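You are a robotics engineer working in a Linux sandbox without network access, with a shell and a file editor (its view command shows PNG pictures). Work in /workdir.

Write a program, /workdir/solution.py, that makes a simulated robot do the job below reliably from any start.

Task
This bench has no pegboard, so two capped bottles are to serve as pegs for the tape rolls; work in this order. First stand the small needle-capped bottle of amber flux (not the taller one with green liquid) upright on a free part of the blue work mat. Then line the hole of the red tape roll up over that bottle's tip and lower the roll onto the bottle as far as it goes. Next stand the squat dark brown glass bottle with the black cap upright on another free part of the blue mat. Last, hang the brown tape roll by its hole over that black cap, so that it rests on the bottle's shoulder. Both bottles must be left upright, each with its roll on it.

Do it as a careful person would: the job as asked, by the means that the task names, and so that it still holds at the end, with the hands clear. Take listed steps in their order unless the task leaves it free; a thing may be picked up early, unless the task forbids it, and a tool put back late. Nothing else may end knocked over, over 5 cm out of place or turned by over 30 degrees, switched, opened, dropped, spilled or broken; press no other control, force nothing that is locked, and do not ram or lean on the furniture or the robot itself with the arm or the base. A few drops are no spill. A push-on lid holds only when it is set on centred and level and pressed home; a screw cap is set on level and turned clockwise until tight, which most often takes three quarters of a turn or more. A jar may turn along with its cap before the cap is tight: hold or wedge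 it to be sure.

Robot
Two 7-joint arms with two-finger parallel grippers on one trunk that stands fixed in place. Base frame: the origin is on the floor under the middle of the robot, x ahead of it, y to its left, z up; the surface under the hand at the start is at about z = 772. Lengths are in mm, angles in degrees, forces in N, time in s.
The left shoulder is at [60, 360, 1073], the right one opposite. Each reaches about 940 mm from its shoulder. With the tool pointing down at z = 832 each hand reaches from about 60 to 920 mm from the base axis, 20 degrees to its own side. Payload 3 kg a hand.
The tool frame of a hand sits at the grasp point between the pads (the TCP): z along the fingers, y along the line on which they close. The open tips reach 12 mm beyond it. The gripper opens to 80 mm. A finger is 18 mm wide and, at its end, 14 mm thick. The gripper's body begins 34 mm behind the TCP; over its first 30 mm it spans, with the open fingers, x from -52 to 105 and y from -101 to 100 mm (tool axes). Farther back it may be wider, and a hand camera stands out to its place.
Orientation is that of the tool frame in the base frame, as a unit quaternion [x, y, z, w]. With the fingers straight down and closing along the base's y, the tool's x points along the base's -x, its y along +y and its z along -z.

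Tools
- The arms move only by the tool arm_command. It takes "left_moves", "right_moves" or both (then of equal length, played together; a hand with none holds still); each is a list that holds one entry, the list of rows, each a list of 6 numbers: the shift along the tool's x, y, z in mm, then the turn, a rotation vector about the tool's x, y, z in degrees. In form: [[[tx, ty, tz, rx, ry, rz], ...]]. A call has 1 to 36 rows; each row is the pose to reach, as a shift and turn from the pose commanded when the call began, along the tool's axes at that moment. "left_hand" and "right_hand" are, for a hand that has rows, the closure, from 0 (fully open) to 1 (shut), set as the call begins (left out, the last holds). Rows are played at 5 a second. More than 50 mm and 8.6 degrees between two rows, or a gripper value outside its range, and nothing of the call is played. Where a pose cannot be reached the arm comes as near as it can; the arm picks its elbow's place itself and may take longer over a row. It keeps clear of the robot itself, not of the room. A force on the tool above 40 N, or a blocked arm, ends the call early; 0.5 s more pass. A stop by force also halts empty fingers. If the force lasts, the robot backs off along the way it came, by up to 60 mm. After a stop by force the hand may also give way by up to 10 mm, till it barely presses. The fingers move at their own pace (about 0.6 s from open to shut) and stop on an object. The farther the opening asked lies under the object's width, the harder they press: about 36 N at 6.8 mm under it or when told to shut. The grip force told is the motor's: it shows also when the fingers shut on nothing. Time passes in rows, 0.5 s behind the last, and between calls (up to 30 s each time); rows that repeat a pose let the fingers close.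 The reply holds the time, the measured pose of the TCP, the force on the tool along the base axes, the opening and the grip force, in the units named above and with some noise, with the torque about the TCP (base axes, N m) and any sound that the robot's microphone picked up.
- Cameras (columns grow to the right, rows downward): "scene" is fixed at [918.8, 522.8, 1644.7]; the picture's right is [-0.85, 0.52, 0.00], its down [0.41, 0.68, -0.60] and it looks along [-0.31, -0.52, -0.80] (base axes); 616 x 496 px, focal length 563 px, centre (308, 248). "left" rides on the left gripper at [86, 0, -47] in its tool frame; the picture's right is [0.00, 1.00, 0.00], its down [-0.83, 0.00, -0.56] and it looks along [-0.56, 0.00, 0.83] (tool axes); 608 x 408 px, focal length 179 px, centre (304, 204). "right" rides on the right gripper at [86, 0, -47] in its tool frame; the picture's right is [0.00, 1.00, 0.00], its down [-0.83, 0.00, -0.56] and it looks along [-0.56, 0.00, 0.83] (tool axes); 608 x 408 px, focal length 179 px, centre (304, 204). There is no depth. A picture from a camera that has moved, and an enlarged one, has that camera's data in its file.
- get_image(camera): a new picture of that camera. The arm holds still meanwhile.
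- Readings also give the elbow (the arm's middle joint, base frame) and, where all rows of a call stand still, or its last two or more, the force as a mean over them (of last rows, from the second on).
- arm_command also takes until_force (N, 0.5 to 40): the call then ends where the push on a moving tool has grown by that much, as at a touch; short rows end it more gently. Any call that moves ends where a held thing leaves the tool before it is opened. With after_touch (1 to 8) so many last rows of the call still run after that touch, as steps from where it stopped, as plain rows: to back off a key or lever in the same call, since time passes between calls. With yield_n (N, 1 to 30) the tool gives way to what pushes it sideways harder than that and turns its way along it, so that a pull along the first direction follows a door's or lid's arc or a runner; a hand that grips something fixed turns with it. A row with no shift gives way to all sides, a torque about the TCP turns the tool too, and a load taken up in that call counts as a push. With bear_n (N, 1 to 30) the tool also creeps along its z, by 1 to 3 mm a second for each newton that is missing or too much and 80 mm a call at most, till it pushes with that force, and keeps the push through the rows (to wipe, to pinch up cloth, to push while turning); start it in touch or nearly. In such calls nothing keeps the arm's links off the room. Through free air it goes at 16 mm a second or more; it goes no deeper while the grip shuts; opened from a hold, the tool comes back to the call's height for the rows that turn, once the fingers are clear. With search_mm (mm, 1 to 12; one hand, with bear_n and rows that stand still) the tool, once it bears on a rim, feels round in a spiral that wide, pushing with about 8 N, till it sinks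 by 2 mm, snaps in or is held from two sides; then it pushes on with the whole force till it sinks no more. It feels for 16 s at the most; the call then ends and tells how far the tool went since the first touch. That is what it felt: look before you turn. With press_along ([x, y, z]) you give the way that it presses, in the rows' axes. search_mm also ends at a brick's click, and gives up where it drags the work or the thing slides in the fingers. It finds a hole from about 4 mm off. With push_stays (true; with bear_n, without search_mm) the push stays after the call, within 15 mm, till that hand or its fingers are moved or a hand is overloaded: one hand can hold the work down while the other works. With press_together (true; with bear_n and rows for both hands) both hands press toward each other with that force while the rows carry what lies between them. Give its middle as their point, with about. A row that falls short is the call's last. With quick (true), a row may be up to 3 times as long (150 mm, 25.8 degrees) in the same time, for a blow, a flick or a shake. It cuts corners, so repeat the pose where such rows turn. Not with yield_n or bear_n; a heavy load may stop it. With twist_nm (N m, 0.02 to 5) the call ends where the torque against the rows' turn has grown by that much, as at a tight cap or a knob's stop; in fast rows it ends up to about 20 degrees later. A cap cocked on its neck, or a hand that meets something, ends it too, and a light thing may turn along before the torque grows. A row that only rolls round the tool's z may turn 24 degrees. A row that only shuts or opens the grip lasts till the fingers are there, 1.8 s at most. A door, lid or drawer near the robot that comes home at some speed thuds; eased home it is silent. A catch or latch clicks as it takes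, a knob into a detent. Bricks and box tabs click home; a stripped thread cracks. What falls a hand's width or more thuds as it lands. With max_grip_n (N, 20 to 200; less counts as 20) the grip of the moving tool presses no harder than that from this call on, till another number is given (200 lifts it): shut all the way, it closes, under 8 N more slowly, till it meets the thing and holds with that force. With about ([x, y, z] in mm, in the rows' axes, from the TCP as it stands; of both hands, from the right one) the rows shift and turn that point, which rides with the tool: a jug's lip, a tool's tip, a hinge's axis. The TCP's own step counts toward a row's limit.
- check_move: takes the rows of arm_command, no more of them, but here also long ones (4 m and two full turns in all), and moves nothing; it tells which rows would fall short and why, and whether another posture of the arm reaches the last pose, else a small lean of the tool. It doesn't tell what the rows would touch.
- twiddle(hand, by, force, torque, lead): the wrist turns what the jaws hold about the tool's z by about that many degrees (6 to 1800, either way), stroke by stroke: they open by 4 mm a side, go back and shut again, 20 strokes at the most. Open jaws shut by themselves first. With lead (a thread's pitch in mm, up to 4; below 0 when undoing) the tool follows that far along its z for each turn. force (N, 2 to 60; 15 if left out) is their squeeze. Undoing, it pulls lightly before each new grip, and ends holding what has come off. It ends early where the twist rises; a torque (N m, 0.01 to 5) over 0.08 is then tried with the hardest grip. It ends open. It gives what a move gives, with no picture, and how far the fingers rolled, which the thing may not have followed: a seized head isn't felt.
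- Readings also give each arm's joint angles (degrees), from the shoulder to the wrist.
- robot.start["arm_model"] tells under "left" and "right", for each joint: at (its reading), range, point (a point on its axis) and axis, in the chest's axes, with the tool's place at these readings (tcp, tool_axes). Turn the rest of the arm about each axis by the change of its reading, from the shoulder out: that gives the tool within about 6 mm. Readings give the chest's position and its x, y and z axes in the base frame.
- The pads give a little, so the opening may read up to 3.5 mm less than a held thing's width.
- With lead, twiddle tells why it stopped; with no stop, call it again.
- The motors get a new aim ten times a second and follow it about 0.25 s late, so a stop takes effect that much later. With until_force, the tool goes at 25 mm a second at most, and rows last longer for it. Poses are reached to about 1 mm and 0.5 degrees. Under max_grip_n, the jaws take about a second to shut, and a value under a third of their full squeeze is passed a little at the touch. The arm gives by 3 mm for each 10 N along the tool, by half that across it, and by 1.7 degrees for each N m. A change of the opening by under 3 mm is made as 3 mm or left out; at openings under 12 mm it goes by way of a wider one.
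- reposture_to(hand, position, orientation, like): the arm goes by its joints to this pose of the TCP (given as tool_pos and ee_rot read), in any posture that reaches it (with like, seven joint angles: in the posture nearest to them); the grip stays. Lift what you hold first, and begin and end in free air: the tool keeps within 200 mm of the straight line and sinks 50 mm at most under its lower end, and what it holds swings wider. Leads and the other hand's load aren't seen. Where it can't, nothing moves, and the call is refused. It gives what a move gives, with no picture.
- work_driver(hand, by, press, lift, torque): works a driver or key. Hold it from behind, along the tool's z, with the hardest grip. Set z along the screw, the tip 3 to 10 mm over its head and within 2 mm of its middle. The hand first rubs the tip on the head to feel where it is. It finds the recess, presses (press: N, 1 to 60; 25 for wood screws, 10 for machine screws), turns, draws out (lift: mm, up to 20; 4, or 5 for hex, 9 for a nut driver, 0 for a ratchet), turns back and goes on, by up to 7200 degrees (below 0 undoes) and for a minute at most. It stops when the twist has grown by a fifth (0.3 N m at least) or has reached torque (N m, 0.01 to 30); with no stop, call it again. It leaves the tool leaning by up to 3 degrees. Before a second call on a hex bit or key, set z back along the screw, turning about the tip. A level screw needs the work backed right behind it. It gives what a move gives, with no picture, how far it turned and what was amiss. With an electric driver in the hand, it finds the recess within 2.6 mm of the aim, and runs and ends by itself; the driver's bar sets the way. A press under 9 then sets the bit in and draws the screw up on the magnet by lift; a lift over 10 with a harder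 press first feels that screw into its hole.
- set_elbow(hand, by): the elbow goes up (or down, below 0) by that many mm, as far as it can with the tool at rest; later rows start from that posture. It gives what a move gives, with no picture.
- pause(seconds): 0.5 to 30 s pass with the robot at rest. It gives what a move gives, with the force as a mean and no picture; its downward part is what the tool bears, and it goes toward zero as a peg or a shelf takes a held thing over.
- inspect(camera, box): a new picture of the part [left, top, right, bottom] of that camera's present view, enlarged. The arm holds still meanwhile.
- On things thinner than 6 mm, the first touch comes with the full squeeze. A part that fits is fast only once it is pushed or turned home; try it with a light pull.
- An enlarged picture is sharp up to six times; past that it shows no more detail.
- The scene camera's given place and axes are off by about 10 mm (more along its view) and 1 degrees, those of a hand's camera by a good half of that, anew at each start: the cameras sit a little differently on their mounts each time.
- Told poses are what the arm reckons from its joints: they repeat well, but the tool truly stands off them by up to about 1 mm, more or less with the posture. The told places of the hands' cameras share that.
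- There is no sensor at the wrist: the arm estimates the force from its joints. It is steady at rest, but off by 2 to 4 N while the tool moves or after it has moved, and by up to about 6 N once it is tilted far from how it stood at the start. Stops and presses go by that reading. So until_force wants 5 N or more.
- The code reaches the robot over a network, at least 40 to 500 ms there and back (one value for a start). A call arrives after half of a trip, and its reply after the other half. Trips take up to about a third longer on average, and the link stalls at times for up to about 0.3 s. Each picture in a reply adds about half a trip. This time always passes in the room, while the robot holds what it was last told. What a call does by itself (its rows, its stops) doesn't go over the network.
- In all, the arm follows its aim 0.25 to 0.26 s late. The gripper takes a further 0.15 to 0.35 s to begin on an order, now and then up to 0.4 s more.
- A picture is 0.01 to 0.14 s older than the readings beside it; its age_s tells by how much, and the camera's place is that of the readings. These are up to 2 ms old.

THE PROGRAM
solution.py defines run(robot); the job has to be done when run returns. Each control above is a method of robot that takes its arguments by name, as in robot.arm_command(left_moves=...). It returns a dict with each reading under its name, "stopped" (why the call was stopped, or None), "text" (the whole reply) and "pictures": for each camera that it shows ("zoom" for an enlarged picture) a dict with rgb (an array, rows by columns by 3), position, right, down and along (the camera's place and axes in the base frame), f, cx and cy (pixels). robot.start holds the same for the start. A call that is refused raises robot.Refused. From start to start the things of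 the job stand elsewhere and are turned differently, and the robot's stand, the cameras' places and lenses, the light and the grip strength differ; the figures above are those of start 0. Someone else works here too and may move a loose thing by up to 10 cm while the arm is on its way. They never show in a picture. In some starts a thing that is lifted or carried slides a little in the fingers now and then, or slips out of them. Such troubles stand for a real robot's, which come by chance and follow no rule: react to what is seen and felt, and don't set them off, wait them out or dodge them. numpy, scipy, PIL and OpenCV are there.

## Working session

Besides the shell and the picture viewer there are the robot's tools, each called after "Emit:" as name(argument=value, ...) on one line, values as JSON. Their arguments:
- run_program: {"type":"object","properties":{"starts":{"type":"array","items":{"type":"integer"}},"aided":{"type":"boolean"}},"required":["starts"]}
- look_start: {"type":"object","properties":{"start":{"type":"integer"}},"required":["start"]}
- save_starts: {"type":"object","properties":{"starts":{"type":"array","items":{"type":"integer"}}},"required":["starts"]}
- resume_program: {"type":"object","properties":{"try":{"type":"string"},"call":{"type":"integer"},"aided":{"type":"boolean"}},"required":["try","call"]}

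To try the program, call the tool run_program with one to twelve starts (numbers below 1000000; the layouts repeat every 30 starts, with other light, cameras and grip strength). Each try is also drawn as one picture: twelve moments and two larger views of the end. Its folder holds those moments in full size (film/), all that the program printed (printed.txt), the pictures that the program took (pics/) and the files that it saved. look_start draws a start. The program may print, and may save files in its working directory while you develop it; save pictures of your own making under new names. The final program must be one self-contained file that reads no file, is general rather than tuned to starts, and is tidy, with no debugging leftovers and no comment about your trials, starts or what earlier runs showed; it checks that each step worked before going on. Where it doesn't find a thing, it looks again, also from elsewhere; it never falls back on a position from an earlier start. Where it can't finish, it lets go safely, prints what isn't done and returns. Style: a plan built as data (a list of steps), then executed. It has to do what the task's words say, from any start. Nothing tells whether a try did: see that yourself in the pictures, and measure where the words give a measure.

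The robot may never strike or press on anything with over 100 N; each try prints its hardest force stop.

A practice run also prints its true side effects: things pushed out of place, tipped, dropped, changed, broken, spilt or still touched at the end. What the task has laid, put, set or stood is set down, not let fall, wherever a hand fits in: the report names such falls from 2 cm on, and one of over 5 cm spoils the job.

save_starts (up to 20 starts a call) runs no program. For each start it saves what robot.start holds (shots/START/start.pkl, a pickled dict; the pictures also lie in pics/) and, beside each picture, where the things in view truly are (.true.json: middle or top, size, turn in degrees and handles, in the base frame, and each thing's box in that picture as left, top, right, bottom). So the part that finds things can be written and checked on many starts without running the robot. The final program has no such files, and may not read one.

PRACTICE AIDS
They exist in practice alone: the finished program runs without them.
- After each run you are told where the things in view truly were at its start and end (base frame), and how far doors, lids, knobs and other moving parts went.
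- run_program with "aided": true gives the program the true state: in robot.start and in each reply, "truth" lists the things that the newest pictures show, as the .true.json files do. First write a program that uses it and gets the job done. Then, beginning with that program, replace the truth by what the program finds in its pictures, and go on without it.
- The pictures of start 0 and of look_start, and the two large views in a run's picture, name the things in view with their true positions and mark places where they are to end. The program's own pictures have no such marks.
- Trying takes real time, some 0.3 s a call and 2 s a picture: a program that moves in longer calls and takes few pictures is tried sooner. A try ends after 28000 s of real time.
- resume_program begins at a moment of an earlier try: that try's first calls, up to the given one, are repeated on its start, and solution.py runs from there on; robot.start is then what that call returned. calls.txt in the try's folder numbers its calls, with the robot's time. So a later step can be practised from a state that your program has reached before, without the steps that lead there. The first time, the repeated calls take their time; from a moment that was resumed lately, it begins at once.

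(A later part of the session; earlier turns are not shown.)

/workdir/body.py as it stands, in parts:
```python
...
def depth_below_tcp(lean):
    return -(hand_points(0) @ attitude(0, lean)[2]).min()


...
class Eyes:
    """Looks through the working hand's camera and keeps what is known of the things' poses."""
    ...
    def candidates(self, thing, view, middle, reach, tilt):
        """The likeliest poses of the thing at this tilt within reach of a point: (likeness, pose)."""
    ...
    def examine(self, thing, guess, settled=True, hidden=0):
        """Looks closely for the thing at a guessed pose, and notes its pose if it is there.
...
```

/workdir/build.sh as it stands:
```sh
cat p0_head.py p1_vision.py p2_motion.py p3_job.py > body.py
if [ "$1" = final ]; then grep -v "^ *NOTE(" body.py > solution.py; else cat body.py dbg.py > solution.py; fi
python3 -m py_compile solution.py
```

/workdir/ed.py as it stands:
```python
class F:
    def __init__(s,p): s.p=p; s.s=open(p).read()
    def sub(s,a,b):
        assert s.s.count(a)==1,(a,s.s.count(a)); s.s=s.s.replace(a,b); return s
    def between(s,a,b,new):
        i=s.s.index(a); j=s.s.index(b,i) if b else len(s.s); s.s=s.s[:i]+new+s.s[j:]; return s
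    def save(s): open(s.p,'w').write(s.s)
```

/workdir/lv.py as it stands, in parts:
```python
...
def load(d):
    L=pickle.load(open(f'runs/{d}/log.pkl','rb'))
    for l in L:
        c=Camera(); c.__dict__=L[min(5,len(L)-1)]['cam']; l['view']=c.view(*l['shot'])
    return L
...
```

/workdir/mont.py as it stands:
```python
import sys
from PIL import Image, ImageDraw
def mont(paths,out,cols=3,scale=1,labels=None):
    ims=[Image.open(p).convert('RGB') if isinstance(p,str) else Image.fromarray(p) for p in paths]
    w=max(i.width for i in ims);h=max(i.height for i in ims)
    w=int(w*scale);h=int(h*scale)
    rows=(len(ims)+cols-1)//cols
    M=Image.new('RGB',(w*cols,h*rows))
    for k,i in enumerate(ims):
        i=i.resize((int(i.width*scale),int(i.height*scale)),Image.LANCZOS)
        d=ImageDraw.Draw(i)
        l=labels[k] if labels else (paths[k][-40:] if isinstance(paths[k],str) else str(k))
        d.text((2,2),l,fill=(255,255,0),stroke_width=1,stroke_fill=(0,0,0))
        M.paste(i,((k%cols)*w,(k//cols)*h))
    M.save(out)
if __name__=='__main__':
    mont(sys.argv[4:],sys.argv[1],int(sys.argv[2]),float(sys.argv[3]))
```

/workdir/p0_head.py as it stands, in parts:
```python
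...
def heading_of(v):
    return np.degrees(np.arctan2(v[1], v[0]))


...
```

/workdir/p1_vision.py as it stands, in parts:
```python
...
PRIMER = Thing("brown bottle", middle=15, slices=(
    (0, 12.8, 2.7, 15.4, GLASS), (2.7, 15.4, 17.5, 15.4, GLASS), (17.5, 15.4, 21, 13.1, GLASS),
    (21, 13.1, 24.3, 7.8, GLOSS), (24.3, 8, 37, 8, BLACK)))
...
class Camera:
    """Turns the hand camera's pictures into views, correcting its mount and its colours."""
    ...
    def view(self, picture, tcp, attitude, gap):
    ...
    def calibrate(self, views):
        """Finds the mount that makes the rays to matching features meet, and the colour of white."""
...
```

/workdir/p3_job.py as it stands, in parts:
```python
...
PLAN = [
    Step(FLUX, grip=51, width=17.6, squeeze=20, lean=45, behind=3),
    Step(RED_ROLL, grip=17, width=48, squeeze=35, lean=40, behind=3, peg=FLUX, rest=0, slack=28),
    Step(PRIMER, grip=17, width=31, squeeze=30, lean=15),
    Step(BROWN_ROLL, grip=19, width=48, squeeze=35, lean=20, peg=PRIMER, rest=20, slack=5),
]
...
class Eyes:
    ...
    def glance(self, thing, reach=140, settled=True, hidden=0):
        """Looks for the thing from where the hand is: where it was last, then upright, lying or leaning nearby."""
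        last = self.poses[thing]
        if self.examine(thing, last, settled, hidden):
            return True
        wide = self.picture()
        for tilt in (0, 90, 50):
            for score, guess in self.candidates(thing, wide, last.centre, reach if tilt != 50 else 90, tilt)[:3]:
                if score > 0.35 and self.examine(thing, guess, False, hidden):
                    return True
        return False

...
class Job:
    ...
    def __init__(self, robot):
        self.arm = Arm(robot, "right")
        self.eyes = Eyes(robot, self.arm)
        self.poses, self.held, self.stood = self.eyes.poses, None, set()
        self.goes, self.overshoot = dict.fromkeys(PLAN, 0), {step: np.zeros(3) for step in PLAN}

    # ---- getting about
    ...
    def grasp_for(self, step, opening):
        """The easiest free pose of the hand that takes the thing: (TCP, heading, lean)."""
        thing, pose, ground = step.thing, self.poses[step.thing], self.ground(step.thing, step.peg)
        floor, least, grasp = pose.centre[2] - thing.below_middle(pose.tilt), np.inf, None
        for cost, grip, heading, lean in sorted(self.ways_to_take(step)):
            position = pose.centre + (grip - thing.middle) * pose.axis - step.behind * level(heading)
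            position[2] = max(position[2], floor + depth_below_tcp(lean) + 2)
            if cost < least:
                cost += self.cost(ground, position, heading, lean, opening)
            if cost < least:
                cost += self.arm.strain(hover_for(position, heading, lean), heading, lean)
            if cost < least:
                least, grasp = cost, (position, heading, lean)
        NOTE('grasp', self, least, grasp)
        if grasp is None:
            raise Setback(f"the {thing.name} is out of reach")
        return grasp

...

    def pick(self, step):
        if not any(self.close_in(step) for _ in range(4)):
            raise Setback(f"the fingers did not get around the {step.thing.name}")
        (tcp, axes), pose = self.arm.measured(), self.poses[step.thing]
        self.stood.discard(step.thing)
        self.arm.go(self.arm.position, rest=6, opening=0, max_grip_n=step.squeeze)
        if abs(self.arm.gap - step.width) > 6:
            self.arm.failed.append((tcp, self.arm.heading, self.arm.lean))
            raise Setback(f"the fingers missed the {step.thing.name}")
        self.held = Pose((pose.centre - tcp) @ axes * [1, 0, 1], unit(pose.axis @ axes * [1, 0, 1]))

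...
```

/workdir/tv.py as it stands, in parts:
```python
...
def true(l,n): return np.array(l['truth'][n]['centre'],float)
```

View /workdir/v/a.png

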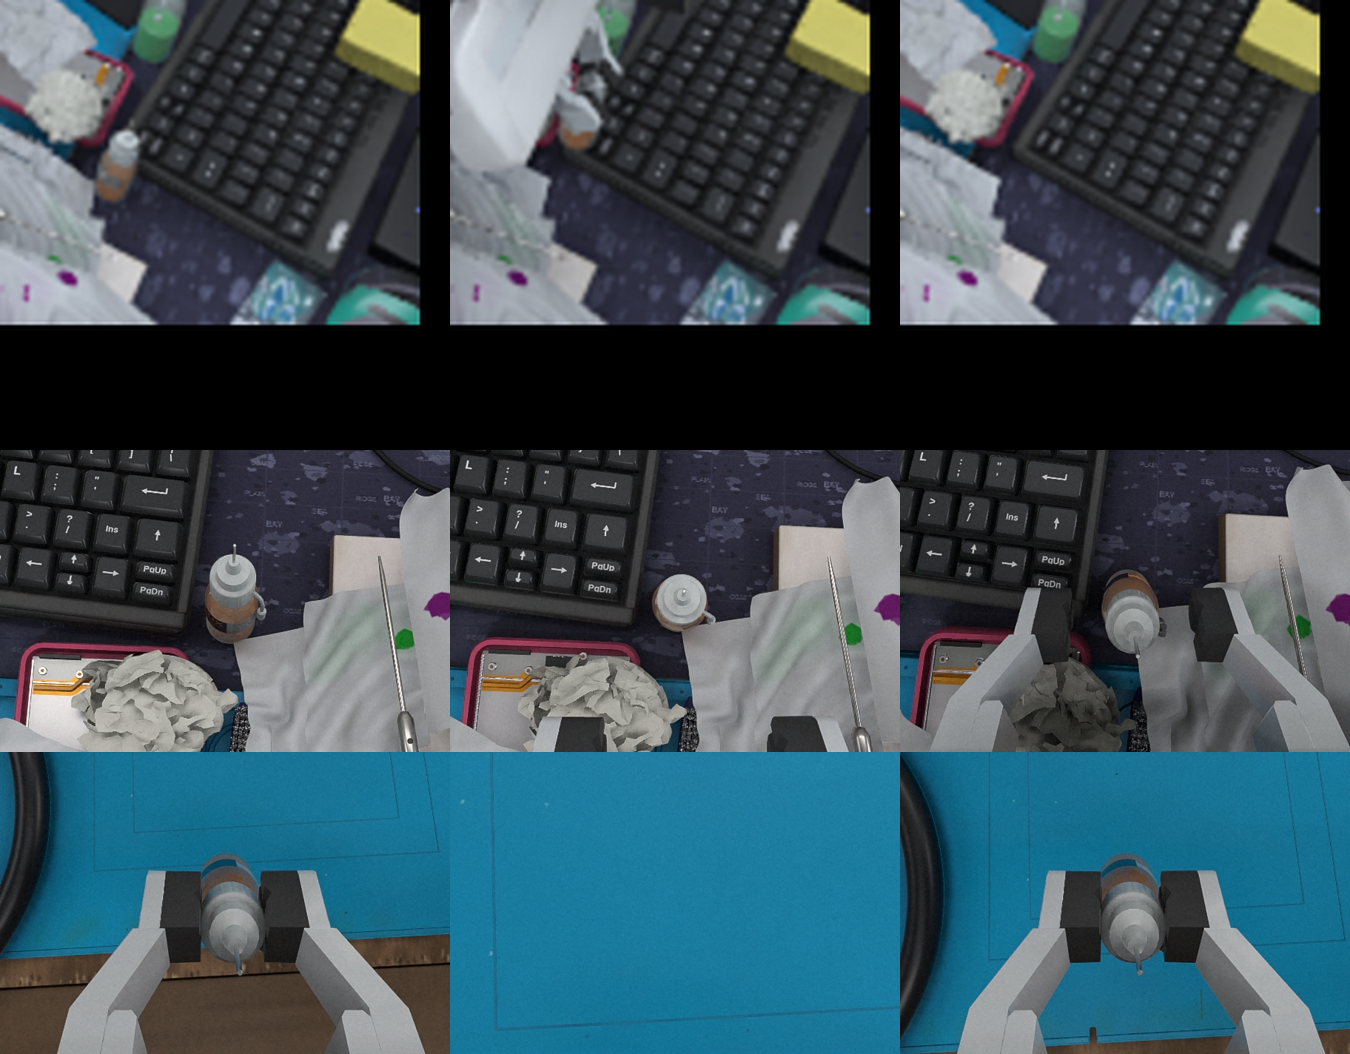

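```bash
cd /workdir && ls shots | tr '\n' ' '; ls shots/21 shots/21/pics 2>/dev/null; python3 - <<'E'
import json,glob
seen={}
for p in glob.glob('shots/21/**/*.true.json',recursive=True):
    d=json.load(open(p))
    L=d if isinstance(d,list) else d.get('things',d)
    for t in L: seen[t['name']]=t
for n,t in seen.items():
    print(n,t.get('centre'),t.get('size'),t.get('tilt'))
E
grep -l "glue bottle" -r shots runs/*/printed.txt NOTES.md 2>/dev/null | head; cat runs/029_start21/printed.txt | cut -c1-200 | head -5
python3 - <<'E'
from PIL import Image, ImageChops
import numpy as np
d='/workdir/runs/029_start21/film/'
a,b=[Image.open(d+n).convert('RGB') for n in('01_18s.png','11_352s.png')]
W=Image.new('RGB',(1280,800)); W.paste(a,(0,0)); W.paste(b,(640,0))
df=np.abs(np.asarray(a,float)-np.asarray(b,float)).max(2); W.paste(Image.fromarray(np.uint8(np.clip(df*4,0,255))).convert('RGB'),(0,400))
W.paste(b.crop((200,200,360,300)).resize((640,400),Image.LANCZOS),(640,400))
W.save('/workdir/v/a.png')
E
```

```text
0 1 10 11 12 13 14 15 16 17 18 19 2 20 21 22 23 24 25 26 27 28 29 3 30 31 32 33 34 35 36 37 38 39 4 5 6 7 8 9 shots/21:
pics
start.pkl

shots/21/pics:
000_left.json
000_left.png
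000_left.true.json
000_right.json
000_right.png
000_right.true.json
000_scene.json
000_scene.png
000_scene.true.json
flux bottle [882.0, -90.0, 786.0] [22.0, 22.0, 49.0] 0
silicone work mat [700.0, 100.0, 763.0] [450.0, 300.0, 7.0] 0
double sided tape roll [303.0, -44.0, 769.0] [48.0, 48.0, 18.0] 0
primer bottle [410.0, -200.0, 775.0] [31.0, 31.0, 30.0] 0
heat tape roll [467.0, -119.0, 772.0] [48.0, 48.0, 24.0] 0
magnet pin [759.0, 71.0, 776.0] [13.0, 13.0, 10.0] 0
computer mouse [655.0, -277.0, 792.0] [98.0, 53.0, 34.0] 0
scroll wheel [679.0, -276.0, 800.0] None None
left mouse button [682.0, -289.0, 797.0] None None
phone mainboard [761.0, 98.0, 776.0] [46.0, 70.0, 2.0] 0
right mouse button [680.0, -263.0, 797.0] None None
tweezer leg [713.0, 24.0, 767.0] None None
tweezers [709.0, 18.0, 767.0] [135.0, 6.0, 5.0] 10
bottle cap [410.0, -200.0, 790.0] [17.0, 17.0, 13.0] 0
stand the brown bottle on the mat: stopped in row 6 (right hand): the held thing left the tool; the commanded pose is now the measured one
stand the brown bottle on the mat: the fingers missed the brown bottle
stand the brown bottle on the mat: the fingers missed the brown bottle
stand the brown bottle on the mat: the fingers missed the brown bottle
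stand the brown bottle on the mat: the fingers missed the brown bottle
```

View /workdir/v/a.png

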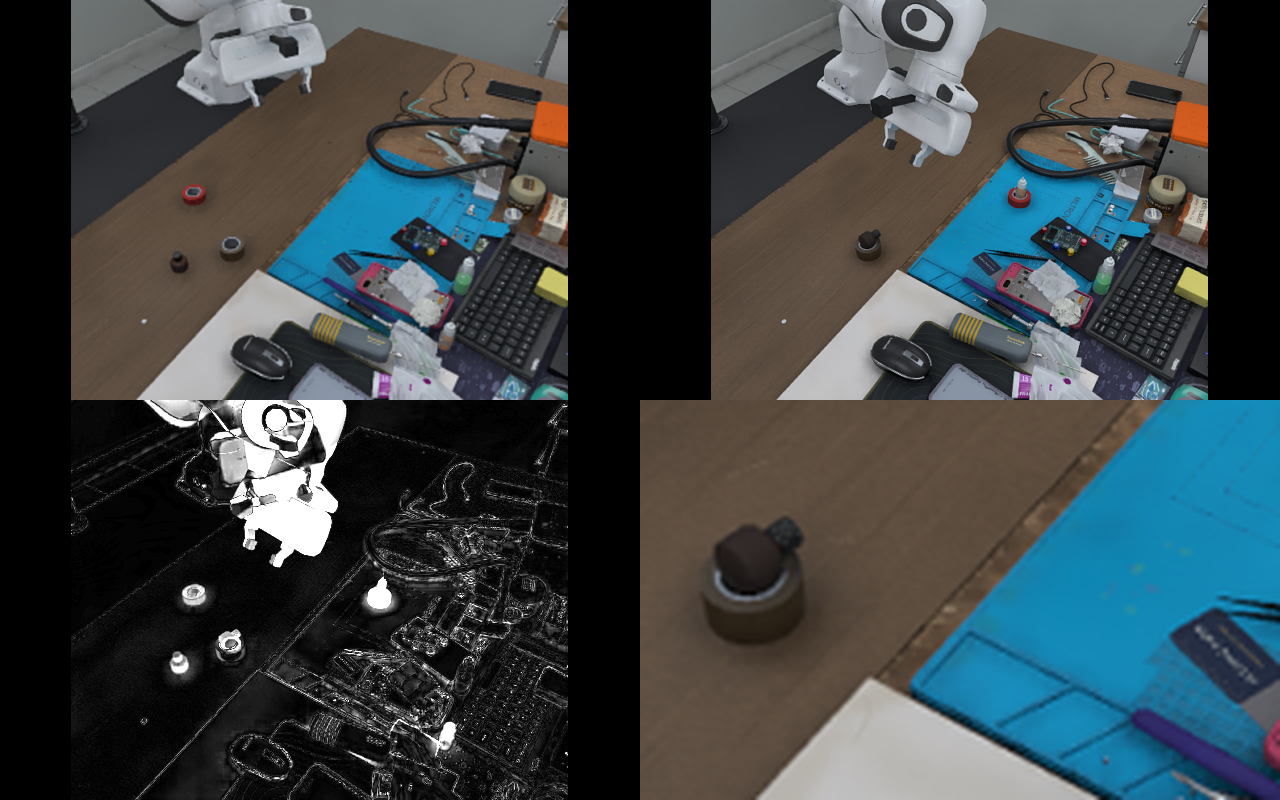

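```bash
cd /workdir && ls runs/029_start21/pics/*.png | xargs -n1 basename | tr '\n' ' '; cat runs/029_start21/pics/017_zoom.json; echo; cat tv14.py; cat lv.py; cat rep.py
```

```text
000_left.png 000_right.png 000_scene.png 004_right.png 006_right.png 009_right.png 011_right.png 014_right.png 017_zoom.png 019_zoom.png 022_zoom.png 027_zoom.png 028_zoom.png 031_zoom.png 040_zoom.png 045_zoom.png 047_zoom.png 050_zoom.png 055_zoom.png 056_zoom.png 058_zoom.png 077_zoom.png 078_zoom.png 083_zoom.png 085_zoom.png 088_zoom.png 096_zoom.png 097_right.png 101_zoom.png 102_right.png 103_zoom.png 106_zoom.png 107_right.png 110_zoom.png 111_right.png 112_zoom.png 113_zoom.png 115_zoom.png 116_zoom.png 117_zoom.png 119_zoom.png 121_zoom.png 128_zoom.png 133_zoom.png 135_zoom.png 142_zoom.png 146_zoom.png 148_zoom.png 155_zoom.png 158_zoom.png 160_zoom.png 167_zoom.png 171_zoom.png 174_zoom.png 180_zoom.png 185_zoom.png 187_zoom.png 193_zoom.png {"position": [776.0, -94.9, 1037.3], "right": [0.0579, -0.9983, 0.0023], "down": [-0.9804, -0.0573, -0.1884], "along": [0.1883, 0.0087, -0.982], "f": 906.7, "cx": 293.9, "cy": 376.3, "age_s": 0.032}
from lv import *
import time
class A: pass
for d,k,kz,th,last in (('028_start35',9,8,FLUX,(873,-52,789)),('028_start37',15,14,FLUX,(657,126,786))):
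    L=load(d); T=L[k]['truth'][th.name]; e=Eyes(None,A()); print(d,T['centre'],T['tilt'])
    for tilt in (0,90,50):
        t=time.time(); C=e.candidates(th,L[k]['view'],np.array(last,float),140 if tilt!=50 else 90,tilt)[:3]
        print(' ',tilt,f'{time.time()-t:.1f}s',[(round(s,2),p.centre.round().tolist(),round(heading_of(p.axis))) for s,p in C])
        for s,p in C:
            if apart(p.centre,np.array(T['centre']))<15:
                e.view=L[kz]['view']; e.picture=lambda *a:None; import builtins
                globals()['NOTE']=None
                ok=e.examine(th,p,False); print('    examine',ok,ok and (e.poses[th].centre,round(e.poses[th].tilt)))
L=load('028_start35'); n=0
for k,l in enumerate(L[:70]):
    if k>9 and l['view'].focal<200:
        T=l['truth']['flux bottle']; C=Eyes(None,A()).candidates(FLUX,l['view'],np.array([873,-52,789.]),90,50)[:3]
        print(k,[(round(s,2),round(apart(p.centre,np.array(T['centre'])))) for s,p in C])
import sys,pickle
exec(open('body.py').read())
def NOTE(*a): pass
from mont import mont
np.set_printoptions(precision=1,suppress=True,linewidth=200)
TH={t.name:t for t in (FLUX,PRIMER,GREEN_BOTTLE,RED_ROLL,BROWN_ROLL)}
def load(d):
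    L=pickle.load(open(f'runs/{d}/log.pkl','rb'))
    for l in L:
        c=Camera(); c.__dict__=L[min(5,len(L)-1)]['cam']; l['view']=c.view(*l['shot'])
    return L
def show(l,best=True):
    v=l['view']; im=np.clip(v.rgb*200*(0.75+0.25*v.clear[...,None]),0,255).astype(np.uint8)
    F=l.get('fits',[])
    for n,p,s,k in sorted(F,key=lambda f:-f[2]-f[3]/2)[:1]:
        for u in v.project(edges(TH[n],Pose(*p),v)[0]): cv2.circle(im,tuple(np.round(u*16).astype(int)),14,(0,255,0),-1,shift=4)
    return im
if __name__=='__main__':
    ims=[];labs=[]
    for a in sys.argv[1:]:
        d,ks=a.split(':'); L=load(d)
        for k in ks.split(','): ims.append(show(L[int(k)])); labs.append(f'{d} {k}')
    mont(ims,'v/a.png',3,0.85,labs)
import sys,re
d=sys.argv[1]; t0,t1=(float(a) for a in sys.argv[2:4]) if len(sys.argv)>2 else (0,1e9); full=len(sys.argv)>4; last=None
for l in open(f'runs/{d}/dbg.txt'):
    m=re.search(r'^(?:   \w+ t)?([\d.]+) ',l); t=float(m[1]) if m else t
    if not t0<=t<=t1: continue
    l=re.sub(r'np.float64|array|: the force on the tool changed.*|; the commanded pose.*| \(right hand\)','',l.rstrip()); l=re.sub(r'(\.\d)\d+',r'\1',l) if ' fit ' not in l else l; l=re.sub(r' +',' ',l)
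    if ' fit ' in l:
        k=l.split()[1]; m=re.search(r'sup (\S+) like (\S+)',l); ok=float(m[1])+float(m[2])/2>0.75
        if full and k!=last: print(re.sub(r' (bottle|roll)','',l)[:120]); last=k
    elif l.startswith(' '):
        if full or 'stopped' in l: print(l.replace('arm_command','a').replace('reposture_to','R')[:135])
    elif ' thread ' not in l and ' survey ' not in l: print(l[:130])
```

```bash
cd /workdir && cat > pv.py <<'E'
"""load the pictures of a try of the clean program as views"""
from lv import *
import json,glob,os
from PIL import Image
def loadp(d,gap=80):
    st=pickle.load(open('shots/0/start.pkl','rb')); w=st['pictures']['right']
    A0=Rotation.from_quat(st['right_ee_rot']).as_matrix()
    Ct=A0.T@np.array([w[k] for k in('right','down','along')]).T; pt=A0.T@(np.array(w['position'])-st['right_tool_pos'])
    S={}
    for p in sorted(glob.glob(f'runs/{d}/pics/*.png')):
        n=os.path.basename(p)
        if n.startswith('000'): continue
        j=json.load(open(p[:-3]+'json')); j['rgb']=np.asarray(Image.open(p).convert('RGB')); j['position']=np.array(j['position'])
        A=Rotation.from_matrix(np.array([j[k] for k in('right','down','along')]).T@Ct.T).as_matrix()
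        S[int(n[:3])]=(j,j['position']-A@pt,A,gap)
    c=Camera(); c.calibrate([c.view(*s) for s in list(S.values())[:5]])
    return {k:c.view(*s) for k,s in S.items()}
E
python3 - <<'E'
from pv import *
V=loadp('029_start21')
ks=[96,97,101,103,112,113,115,116,117,119,121,128]
mont([np.clip(V[k].rgb*200,0,255).astype(np.uint8) for k in ks],'v/a.png',4,0.55,[str(k) for k in ks])
E
```

```text
(no output)
```

View /workdir/v/a.png

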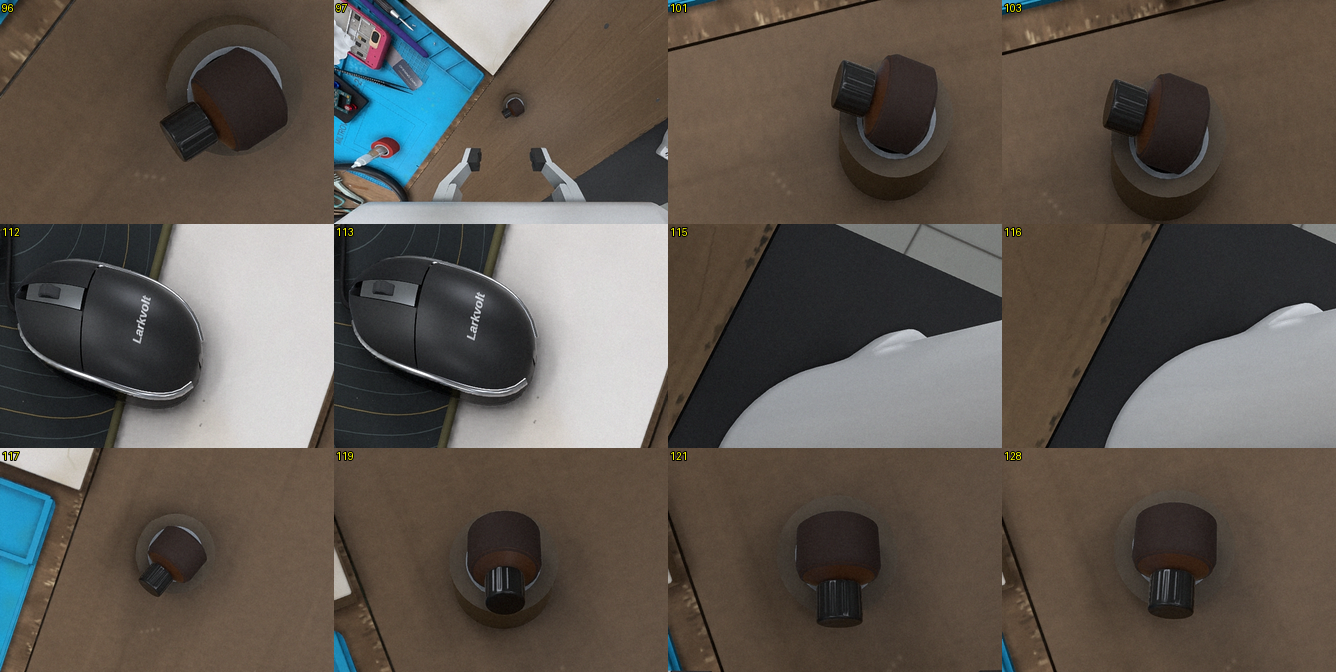

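```bash
cd /workdir && cat > tv15.py <<'E'
from pv import *
V=loadp('029_start21')
class A: pass
e=Eyes(None,A()); e.floor=762.5
def NOTE(k,me,*a):
    if k=='fit': print('      fit',a[1].centre,round(a[1].tilt),round(heading_of(a[1].axis)),round(a[2],2),round(a[3],2))
last=np.array([462,-117,778.])
for k in (97,102,107,111):
    for tilt in (0,90,50):
        print(k,tilt,[(round(s,2),p.centre.round().tolist(),round(heading_of(p.axis))) for s,p in e.candidates(PRIMER,V[k],last,140,tilt)[:2]])
g=e.candidates(PRIMER,V[111],last,140,90)[0][1]
for k in (117,119,121,128,133,135):
    e.view=V[k]; e.picture=lambda *a:None
    print(k,V[k].place,e.examine(PRIMER,g,False)); g=e.poses.get(PRIMER,g)
E
python3 tv15.py
```

```text
97 0 [(np.float64(0.12), [475.0, -100.0, 778.0], 0), (np.float64(0.0), [306.0, -273.0, 778.0], 0)]
97 90 [(np.float64(0.31), [538.0, -112.0, 778.0], 0), (np.float64(0.31), [466.0, -110.0, 778.0], 75)]
97 50 [(np.float64(0.27), [467.0, -110.0, 784.0], 45), (np.float64(0.25), [542.0, -118.0, 784.0], 0)]
102 0 [(np.float64(0.36), [482.0, -122.0, 778.0], 0), (np.float64(0.19), [531.0, -97.0, 778.0], 0)]
102 90 [(np.float64(0.39), [482.0, -124.0, 778.0], -45)]
102 50 [(np.float64(0.31), [523.0, -104.0, 784.0], 0), (np.float64(0.29), [523.0, 22.0, 784.0], 0)]
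107 0 [(np.float64(0.13), [477.0, -101.0, 778.0], 0), (np.float64(0.06), [539.0, -132.0, 778.0], 0)]
107 90 [(np.float64(0.34), [535.0, -109.0, 778.0], 0), (np.float64(0.34), [535.0, -29.0, 778.0], 0)]
107 50 [(np.float64(0.31), [539.0, -113.0, 784.0], 30), (np.float64(0.29), [537.0, 35.0, 784.0], 0)]
111 0 [(np.float64(0.24), [477.0, -100.0, 778.0], 0), (np.float64(0.06), [535.0, -104.0, 778.0], 0)]
111 90 [(np.float64(0.38), [469.0, -113.0, 778.0], 60), (np.float64(0.32), [539.0, -116.0, 778.0], 15)]
111 50 [(np.float64(0.36), [471.0, -112.0, 784.0], 60), (np.float64(0.28), [542.0, -117.0, 784.0], 15)]
117 [ 506.8 -121.9 1141.2] True
119 [ 512.   -24.8 1027.5] True
121 [ 479.7 -104.3  946.8] True
128 [482.2 -96.9 952.8] True
133 [547.3  48.4 954.6] True
135 [528.4  11.4 858.2] True
```

```bash
cd /workdir && sed -i 's/^def NOTE(k,me,\*a):/import lv\ndef NOTE(k,me,*a):/; s/^last=np/lv.NOTE=NOTE\nlast=np/; s/^for k in (97,102,107,111):/for k in ():/' tv15.py && python3 tv15.py
```

```text
      fit [ 471.6 -113.5  789.6] 72 68 0.61 0.43
      fit [ 471.5 -113.5  789.6] 72 68 0.61 0.43
      fit [ 471.6 -113.6  789.7] 72 68 0.61 0.43
117 [ 506.8 -121.9 1141.2] True
      fit [ 471.7 -113.8  794.9] 75 68 0.77 0.42
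      fit [ 471.7 -113.8  795. ] 75 68 0.76 0.42
      fit [ 471.7 -113.8  795. ] 75 68 0.77 0.42
119 [ 512.   -24.8 1027.5] True
      fit [ 471.5 -113.1  794.4] 73 68 0.71 0.62
      fit [ 471.5 -113.1  794.4] 73 68 0.71 0.62
      fit [ 471.5 -113.1  794.5] 73 68 0.72 0.62
121 [ 479.7 -104.3  946.8] True
      fit [ 469.9 -115.4  794.8] 72 63 0.79 0.54
      fit [ 469.9 -115.4  794.8] 72 63 0.78 0.54
      fit [ 469.9 -115.4  794.8] 72 63 0.79 0.54
128 [482.2 -96.9 952.8] True
      fit [ 470.8 -115.9  793.7] 73 63 0.87 0.59
      fit [ 470.8 -115.9  793.7] 73 63 0.89 0.59
      fit [ 470.8 -115.9  793.7] 73 63 0.88 0.59
133 [547.3  48.4 954.6] True
      fit [ 470.7 -116.   794. ] 72 64 0.76 0.58
      fit [ 470.7 -116.1  793. ] 77 63 0.48 0.57
      fit [ 471.1 -115.2  794. ] 74 62 0.69 0.59
135 [528.4  11.4 858.2] True
```

```bash
cd /workdir && python3 - <<'E'
from ed import F
f=F('p3_job.py')
f.sub('''        self.goes, self.overshoot = dict.fromkeys(PLAN, 0), {step: np.zeros(3) for step in PLAN}
''','''        self.goes, self.higher = dict.fromkeys(PLAN, 0), dict.fromkeys(PLAN, 0)
        self.overshoot = {step: np.zeros(3) for step in PLAN}
''')
f.sub('''floor + depth_below_tcp(lean) + 2)
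''','''floor + depth_below_tcp(lean) + 2) + self.higher[step]
''')
f.sub('''    def pick(self, step):
''','''    def pick(self, step):
        """Grips the thing. If the fingers stop on something wider, such as what it lies on, a next go grips higher."""
''')
f.sub('''        if abs(self.arm.gap - step.width) > 6:
''','''        self.higher[step] = self.higher[step] + 6 if self.arm.gap > step.width + 6 else 0
        if abs(self.arm.gap - step.width) > 6:
''')
f.sub('if score > 0.35 and self.examine','if score > 0.28 and self.examine')
f.save()
E
sh build.sh && echo '{"35":[["flux bottle",0,-10]],"37":[["flux bottle",0.65,0]],"38":[["flux bottle",0.3,0]]}' > drops.json
```

```text
(no output)
```

Emit:
run_program(starts=[21,35,37,38], aided=true)

```text
start 21: the program ran to its end; ended at 201 s after 107 calls; force stops 0; side effects: none; picture: runs/030_start21/film.png
truly, at the start (base frame, mm): flux bottle middle [882.0, -90.0, 786.0], turned -115.0 degrees; silicone work mat middle [700.0, 100.0, 763.0], turned -90.0 degrees; double sided tape roll middle [303.0, -44.0, 769.0], turned -21.0 degrees; primer bottle middle [410.0, -200.0, 775.0], turned -90.0 degrees; heat tape roll middle [467.0, -119.0, 772.0], turned -176.0 degrees; magnet pin middle [722.0, 97.0, 776.0], turned -86.0 degrees; computer mouse middle [655.0, -277.0, 792.0], turned 4.0 degrees; scroll wheel middle [679.0, -276.0, 800.0], turned to 0.0 degrees (shut 0.0, open 360.0); left mouse button middle [682.0, -289.0, 797.0], slid to -0.0 (shut 0.0, open 1.0); magnet pin middle [761.0, 125.0, 776.0], turned -86.0 degrees; phone mainboard middle [761.0, 98.0, 776.0], turned -86.0 degrees; magnet pin middle [759.0, 71.0, 776.0], turned -86.0 degrees; right mouse button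 middle [680.0, -263.0, 797.0], slid to -0.0 (shut 0.0, open 1.0); tweezer leg middle [713.0, 24.0, 767.0], turned to -0.0 degrees (shut 0.0, open 5.0); tweezers middle [709.0, 18.0, 767.0], turned -159.0 degrees; bottle cap middle [410.0, -200.0, 790.0], turned -90.0 degrees
truly, at the end (base frame, mm): flux bottle middle [636.0, 162.0, 787.0], turned -152.0 degrees; silicone work mat middle [700.0, 100.0, 763.0], turned -90.0 degrees; double sided tape roll middle [634.0, 160.0, 772.0], turned 84.0 degrees; primer bottle middle [624.0, 36.0, 778.0], turned -19.0 degrees; heat tape roll middle [624.0, 36.0, 794.0], turned -142.0 degrees; bottle cap middle [624.0, 36.0, 793.0], turned -19.0 degrees; needle cap middle [633.0, 160.0, 814.0], turned -152.0 degrees; opening card middle [680.0, -34.0, 764.0], turned -20.0 degrees; tweezer leg middle [713.0, 24.0, 767.0], turned to -0.0 degrees (shut 0.0, open 5.0); tweezers middle [709.0, 18.0, 767.0], turned -159.0 degrees; magnet pin middle [722.0, 97.0, 776.0], turned -86.0 degrees; magnet pin middle [759.0, 71.0, 776.0], turned -86.0 degrees; phone mainboard middle [761.0, 98.0, 776.0], turned -86.0 degrees; magnet pin middle [761.0, 125.0, 776.0], turned -86.0 degrees; magnet pin middle [788.0, 73.0, 776.0], turned -86.0 degrees; wiping tissue middle [788.0, -7.0, 775.0], its own corners [[762.0, 36.0, 776.0], [748.0, -28.0, 772.0], [810.0, -52.0, 772.0], [832.0, 13.0, 769.0]], 86% lying open
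truly, parts that move: scroll wheel turns from 0 (shut) to 360 (open) degrees: 0 at the start, 0 to 0 on the way, 0 at the end; left mouse button slides from 0 (shut) to 1 (open) mm: -0 at the start, -0 to -0 on the way, -0 at the end; right mouse button slides from 0 (shut) to 1 (open) mm: -0 at the start, -0 to -0 on the way, -0 at the end; tweezer leg turns from 0 (shut) to 5 (open) degrees: -0 at the start, -0 to -0 on the way, -0 at the end; remover rod turns from 0 (shut) to 360 (open) degrees: 0 at the start, 0 to 0 on the way, 0 at the end; pgdn key slides from 0 (shut) to 2 (open) mm: -0 at the start, -0 to -0 on the way, -0 at the end; pgup key slides from 0 (shut) to 2 (open) mm: -0 at the start, -0 to -0 on the way, -0 at the end; right key slides from 0 (shut) to 2 (open) mm: -0 at the start, -0 to -0 on the way, -0 at the end
(0, 0) 31, (10, 0) -1, 124 down [ 0.  -0.4 -1.1]
192 down [ 0.5  0.2 -0.7]
pics 36 real 515 [('flux bo', [636.0, 162.0, 787.0], 0), ('red rol', [634.0, 160.0, 772.0], 0), ('brown b', [624.0, 36.0, 778.0], 0), ('brown r', [624.0, 36.0, 794.0], 2)]

start 35: the program ran to its end; ended at 799 s after 317 calls; force stops 0; side effects: flux bottle tipped; green driver was pushed out of place; something was spilt; picture: runs/030_start35/film.png
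truly, at the start (base frame, mm): flux bottle middle [882.0, -40.0, 786.0], turned -115.0 degrees; silicone work mat middle [700.0, 150.0, 763.0], turned -90.0 degrees; double sided tape roll middle [427.0, 202.0, 769.0], turned 80.0 degrees; primer bottle middle [410.0, -150.0, 775.0], turned -90.0 degrees; heat tape roll middle [376.0, 2.0, 772.0], turned 80.0 degrees; left mouse button middle [682.0, -239.0, 797.0], slid to -0.0 (shut 0.0, open 1.0); right mouse button middle [680.0, -213.0, 797.0], slid to -0.0 (shut 0.0, open 1.0); computer mouse middle [655.0, -227.0, 792.0], turned 4.0 degrees; mouse pad middle [748.0, -254.0, 774.0], turned -89.0 degrees; magnet pin middle [722.0, 147.0, 776.0], turned -86.0 degrees; glue remover middle [754.0, -124.0, 788.0], turned 9.0 degrees; phone back cover middle [803.0, -227.0, 781.0], turned -94.0 degrees; bottle cap middle [410.0, -150.0, 790.0], turned -90.0 degrees; magnet pin middle [761.0, 175.0, 776.0], turned -86.0 degrees; tweezer leg middle [713.0, 74.0, 767.0], turned to -0.0 degrees (shut 0.0, open 5.0); tweezers middle [709.0, 67.0, 767.0], turned -159.0 degrees
truly, at the end (base frame, mm): flux bottle middle [853.0, -37.0, 786.0], turned -172.0 degrees; silicone work mat middle [700.0, 150.0, 763.0], turned -90.0 degrees; double sided tape roll middle [427.0, 202.0, 769.0], turned 80.0 degrees; primer bottle middle [410.0, -150.0, 775.0], turned -90.0 degrees; heat tape roll middle [376.0, 2.0, 772.0], turned 80.0 degrees; bottle cap middle [410.0, -150.0, 790.0], turned -90.0 degrees; opening card middle [680.0, 16.0, 764.0], turned -20.0 degrees; tweezer leg middle [713.0, 74.0, 767.0], turned to -0.0 degrees (shut 0.0, open 5.0); tweezers middle [709.0, 67.0, 767.0], turned -159.0 degrees; magnet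 pin middle [722.0, 147.0, 776.0], turned -86.0 degrees; toothbrush middle [735.0, -37.0, 771.0], turned -5.0 degrees; magnet pin middle [759.0, 121.0, 776.0], turned -86.0 degrees; phone mainboard middle [761.0, 148.0, 776.0], turned -86.0 degrees; magnet pin middle [761.0, 175.0, 776.0], turned -86.0 degrees; slim screwdriver middle [735.0, -79.0, 764.0], turned 0.0 degrees; precision screwdriver middle [740.0, -58.0, 772.0], turned -4.0 degrees
truly, parts that move: left mouse button slides from 0 (shut) to 1 (open) mm: -0 at the start, -0 to -0 on the way, -0 at the end; right mouse button slides from 0 (shut) to 1 (open) mm: -0 at the start, -0 to -0 on the way, -0 at the end; tweezer leg turns from 0 (shut) to 5 (open) degrees: -0 at the start, -0 to -0 on the way, -0 at the end; remover rod turns from 0 (shut) to 360 (open) degrees: 0 at the start, 0 to 0 on the way, 0 at the end; pgdn key slides from 0 (shut) to 2 (open) mm: -0 at the start, -0 to -0 on the way, -0 at the end; pgup key slides from 0 (shut) to 2 (open) mm: -0 at the start, -0 to -0 on the way, -0 at the end; right key slides from 0 (shut) to 2 (open) mm: -0 at the start, -0 to -0 on the way, -0 at the end; rshift key slides from 0 (shut) to 2 (open) mm: -0 at the start, -0 to -0 on the way, -0 at the end
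stand the flux bottle on the mat: stopped: TEST DROP, the held thing left the tool
stand the flux bottle on the mat: the fingers missed the flux bottle
stand the flux bottle on the mat: the fingers missed the flux bottle
stand the flux bottle on the mat: the flux bottle is nowhere to be seen
stand the flux bottle on the mat: the flux bottle is nowhere to be seen
stand the flux bottle on the mat: the flux bottle is nowhere to be seen
not done: stand the flux bottle on the mat
not done: hang the red roll on the flux bottle
not done: stand the brown bottle on the mat
not done: hang the brown roll on the brown bottle
pics 260 real 3499 [('flux bo', [853.0, -37.0, 786.0], 115), ('red rol', [427.0, 202.0, 769.0], 0), ('brown b', [410.0, -150.0, 775.0], 0), ('brown r', [376.0, 2.0, 772.0], 0)]

start 37: the program ran to its end; ended at 256 s after 141 calls; force stops 0; side effects: none; picture: runs/030_start37/film.png
truly, at the start (base frame, mm): flux bottle middle [882.0, -40.0, 786.0], turned -115.0 degrees; silicone work mat middle [700.0, 150.0, 763.0], turned -90.0 degrees; double sided tape roll middle [500.0, 34.0, 769.0], turned 91.0 degrees; primer bottle middle [410.0, -150.0, 775.0], turned -90.0 degrees; heat tape roll middle [341.0, 10.0, 772.0], turned -100.0 degrees; left mouse button middle [682.0, -239.0, 797.0], slid to -0.0 (shut 0.0, open 1.0); computer mouse middle [655.0, -227.0, 792.0], turned 4.0 degrees; right mouse button middle [680.0, -213.0, 797.0], slid to -0.0 (shut 0.0, open 1.0); mouse pad middle [748.0, -254.0, 774.0], turned -89.0 degrees; bottle cap middle [410.0, -150.0, 790.0], turned -90.0 degrees; phone back cover middle [803.0, -227.0, 781.0], turned -94.0 degrees; glue remover middle [754.0, -124.0, 788.0], turned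 9.0 degrees; iron cord middle [821.0, -397.0, 785.0]; solder mask syringe middle [860.0, -318.0, 784.0], turned 28.0 degrees; bottle cap middle [912.0, -387.0, 832.0], turned -130.0 degrees; precision screwdriver middle [740.0, -59.0, 772.0], turned -4.0 degrees
truly, at the end (base frame, mm): flux bottle middle [641.0, 204.0, 787.0], turned 97.0 degrees; silicone work mat middle [700.0, 150.0, 763.0], turned -90.0 degrees; double sided tape roll middle [641.0, 205.0, 772.0], turned 155.0 degrees; primer bottle middle [626.0, 84.0, 778.0], turned -43.0 degrees; heat tape roll middle [626.0, 84.0, 794.0], turned -79.0 degrees; bottle cap middle [626.0, 84.0, 793.0], turned -43.0 degrees; needle cap middle [640.0, 207.0, 814.0], turned 97.0 degrees; opening card middle [680.0, 16.0, 764.0], turned -20.0 degrees; tweezer leg middle [713.0, 74.0, 767.0], turned to -0.0 degrees (shut 0.0, open 5.0); tweezers middle [709.0, 67.0, 767.0], turned -159.0 degrees; magnet pin middle [722.0, 147.0, 776.0], turned -86.0 degrees; magnet pin middle [759.0, 121.0, 776.0], turned -86.0 degrees; phone mainboard middle [761.0, 148.0, 776.0], turned -86.0 degrees; magnet pin middle [761.0, 175.0, 776.0], turned -86.0 degrees; magnet pin middle [788.0, 123.0, 776.0], turned -86.0 degrees; toothbrush middle [746.0, -41.0, 772.0], turned -4.0 degrees
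truly, parts that move: left mouse button slides from 0 (shut) to 1 (open) mm: -0 at the start, -0 to -0 on the way, -0 at the end; right mouse button slides from 0 (shut) to 1 (open) mm: -0 at the start, -0 to -0 on the way, -0 at the end; tweezer leg turns from 0 (shut) to 5 (open) degrees: -0 at the start, -0 to -0 on the way, -0 at the end; remover rod turns from 0 (shut) to 360 (open) degrees: 0 at the start, 0 to 0 on the way, 0 at the end; pgdn key slides from 0 (shut) to 2 (open) mm: -0 at the start, -0 to -0 on the way, -0 at the end; pgup key slides from 0 (shut) to 2 (open) mm: -0 at the start, -0 to -0 on the way, -0 at the end; right key slides from 0 (shut) to 2 (open) mm: -0 at the start, -0 to -0 on the way, -0 at the end; rshift key slides from 0 (shut) to 2 (open) mm: -0 at the start, -0 to -0 on the way, -0 at the end
stand the flux bottle on the mat: stopped: TEST DROP, the held thing left the tool
(0, 0) 30, (10, 0) 29, (-10, 0) 30, (5, 0) 3, 170 down [0.9 0.2 2.5]
248 down [-0.2  0.  -1.3]
pics 47 real 681 [('flux bo', [641.0, 204.0, 787.0], 0), ('red rol', [641.0, 205.0, 772.0], 0), ('brown b', [626.0, 84.0, 778.0], 0), ('brown r', [626.0, 84.0, 794.0], 1)]

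start 38: the program ran to its end; ended at 264 s after 138 calls; force stops 0; side effects: none; picture: runs/030_start38/film.png
truly, at the start (base frame, mm): flux bottle middle [882.0, 10.0, 786.0], turned -115.0 degrees; silicone work mat middle [700.0, 200.0, 763.0], turned -90.0 degrees; double sided tape roll middle [346.0, 121.0, 769.0], turned -89.0 degrees; primer bottle middle [410.0, -100.0, 775.0], turned -90.0 degrees; heat tape roll middle [432.0, 71.0, 772.0], turned 136.0 degrees; left mouse button middle [682.0, -189.0, 797.0], slid to -0.0 (shut 0.0, open 1.0); right mouse button middle [680.0, -163.0, 797.0], slid to -0.0 (shut 0.0, open 1.0); computer mouse middle [655.0, -177.0, 792.0], turned 4.0 degrees; mouse pad middle [748.0, -204.0, 774.0], turned -89.0 degrees; glue remover middle [754.0, -74.0, 788.0], turned 9.0 degrees; phone back cover middle [803.0, -177.0, 781.0], turned -94.0 degrees; solder mask syringe middle [860.0, -268.0, 784.0], turned 28.0 degrees; iron cord middle [821.0, -347.0, 785.0]; precision screwdriver middle [740.0, -9.0, 772.0], turned -4.0 degrees; remover rod middle [842.0, -60.0, 789.0], turned to 0.0 degrees (shut 0.0, open 360.0); glue tube middle [854.0, -105.0, 785.0], turned 164.0 degrees
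truly, at the end (base frame, mm): flux bottle middle [624.0, 257.0, 787.0], turned 93.0 degrees; silicone work mat middle [700.0, 200.0, 763.0], turned -90.0 degrees; double sided tape roll middle [624.0, 259.0, 772.0], turned -80.0 degrees; primer bottle middle [628.0, 135.0, 778.0], turned -56.0 degrees; heat tape roll middle [628.0, 135.0, 794.0], turned 143.0 degrees; bottle cap middle [628.0, 135.0, 793.0], turned -56.0 degrees; needle cap middle [624.0, 260.0, 814.0], turned 93.0 degrees; opening card middle [680.0, 66.0, 764.0], turned -20.0 degrees; tweezer leg middle [713.0, 124.0, 767.0], turned to -0.0 degrees (shut 0.0, open 5.0); tweezers middle [709.0, 117.0, 767.0], turned -159.0 degrees; magnet pin middle [722.0, 197.0, 776.0], turned -86.0 degrees; magnet pin middle [759.0, 171.0, 776.0], turned -86.0 degrees; phone mainboard middle [761.0, 198.0, 776.0], turned -86.0 degrees; magnet pin middle [761.0, 225.0, 776.0], turned -86.0 degrees; magnet pin middle [788.0, 173.0, 776.0], turned -86.0 degrees; wiping tissue middle [787.0, 96.0, 775.0], its own corners [[762.0, 140.0, 774.0], [744.0, 79.0, 773.0], [811.0, 50.0, 776.0], [831.0, 116.0, 771.0]], 90% lying open
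truly, parts that move: left mouse button slides from 0 (shut) to 1 (open) mm: -0 at the start, -0 to -0 on the way, -0 at the end; right mouse button slides from 0 (shut) to 1 (open) mm: -0 at the start, -0 to -0 on the way, -0 at the end; remover rod turns from 0 (shut) to 360 (open) degrees: 0 at the start, 0 to 0 on the way, 0 at the end; tweezer leg turns from 0 (shut) to 5 (open) degrees: -0 at the start, -0 to -0 on the way, -0 at the end; scroll wheel turns from 0 (shut) to 360 (open) degrees: 0 at the start, 0 to 0 on the way, 0 at the end; pgdn key slides from 0 (shut) to 2 (open) mm: -0 at the start, -0 to -0 on the way, -0 at the end; pgup key slides from 0 (shut) to 2 (open) mm: -0 at the start, -0 to -0 on the way, -0 at the end; right key slides from 0 (shut) to 2 (open) mm: -0 at the start, -0 to -0 on the way, -0 at the end
stand the flux bottle on the mat: stopped: TEST DROP, the held thing left the tool
(0, 0) 31, (10, 0) 32, (-10, 0) 32, (5, 0) 0, 185 down [ 0.1 -0.1  0.4]
255 down [-0.1 -0.5 -0.9]
pics 42 real 728 [('flux bo', [624.0, 257.0, 787.0], 0), ('red rol', [624.0, 259.0, 772.0], 0), ('brown b', [628.0, 135.0, 778.0], 0), ('brown r', [628.0, 135.0, 794.0], 0)]
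```

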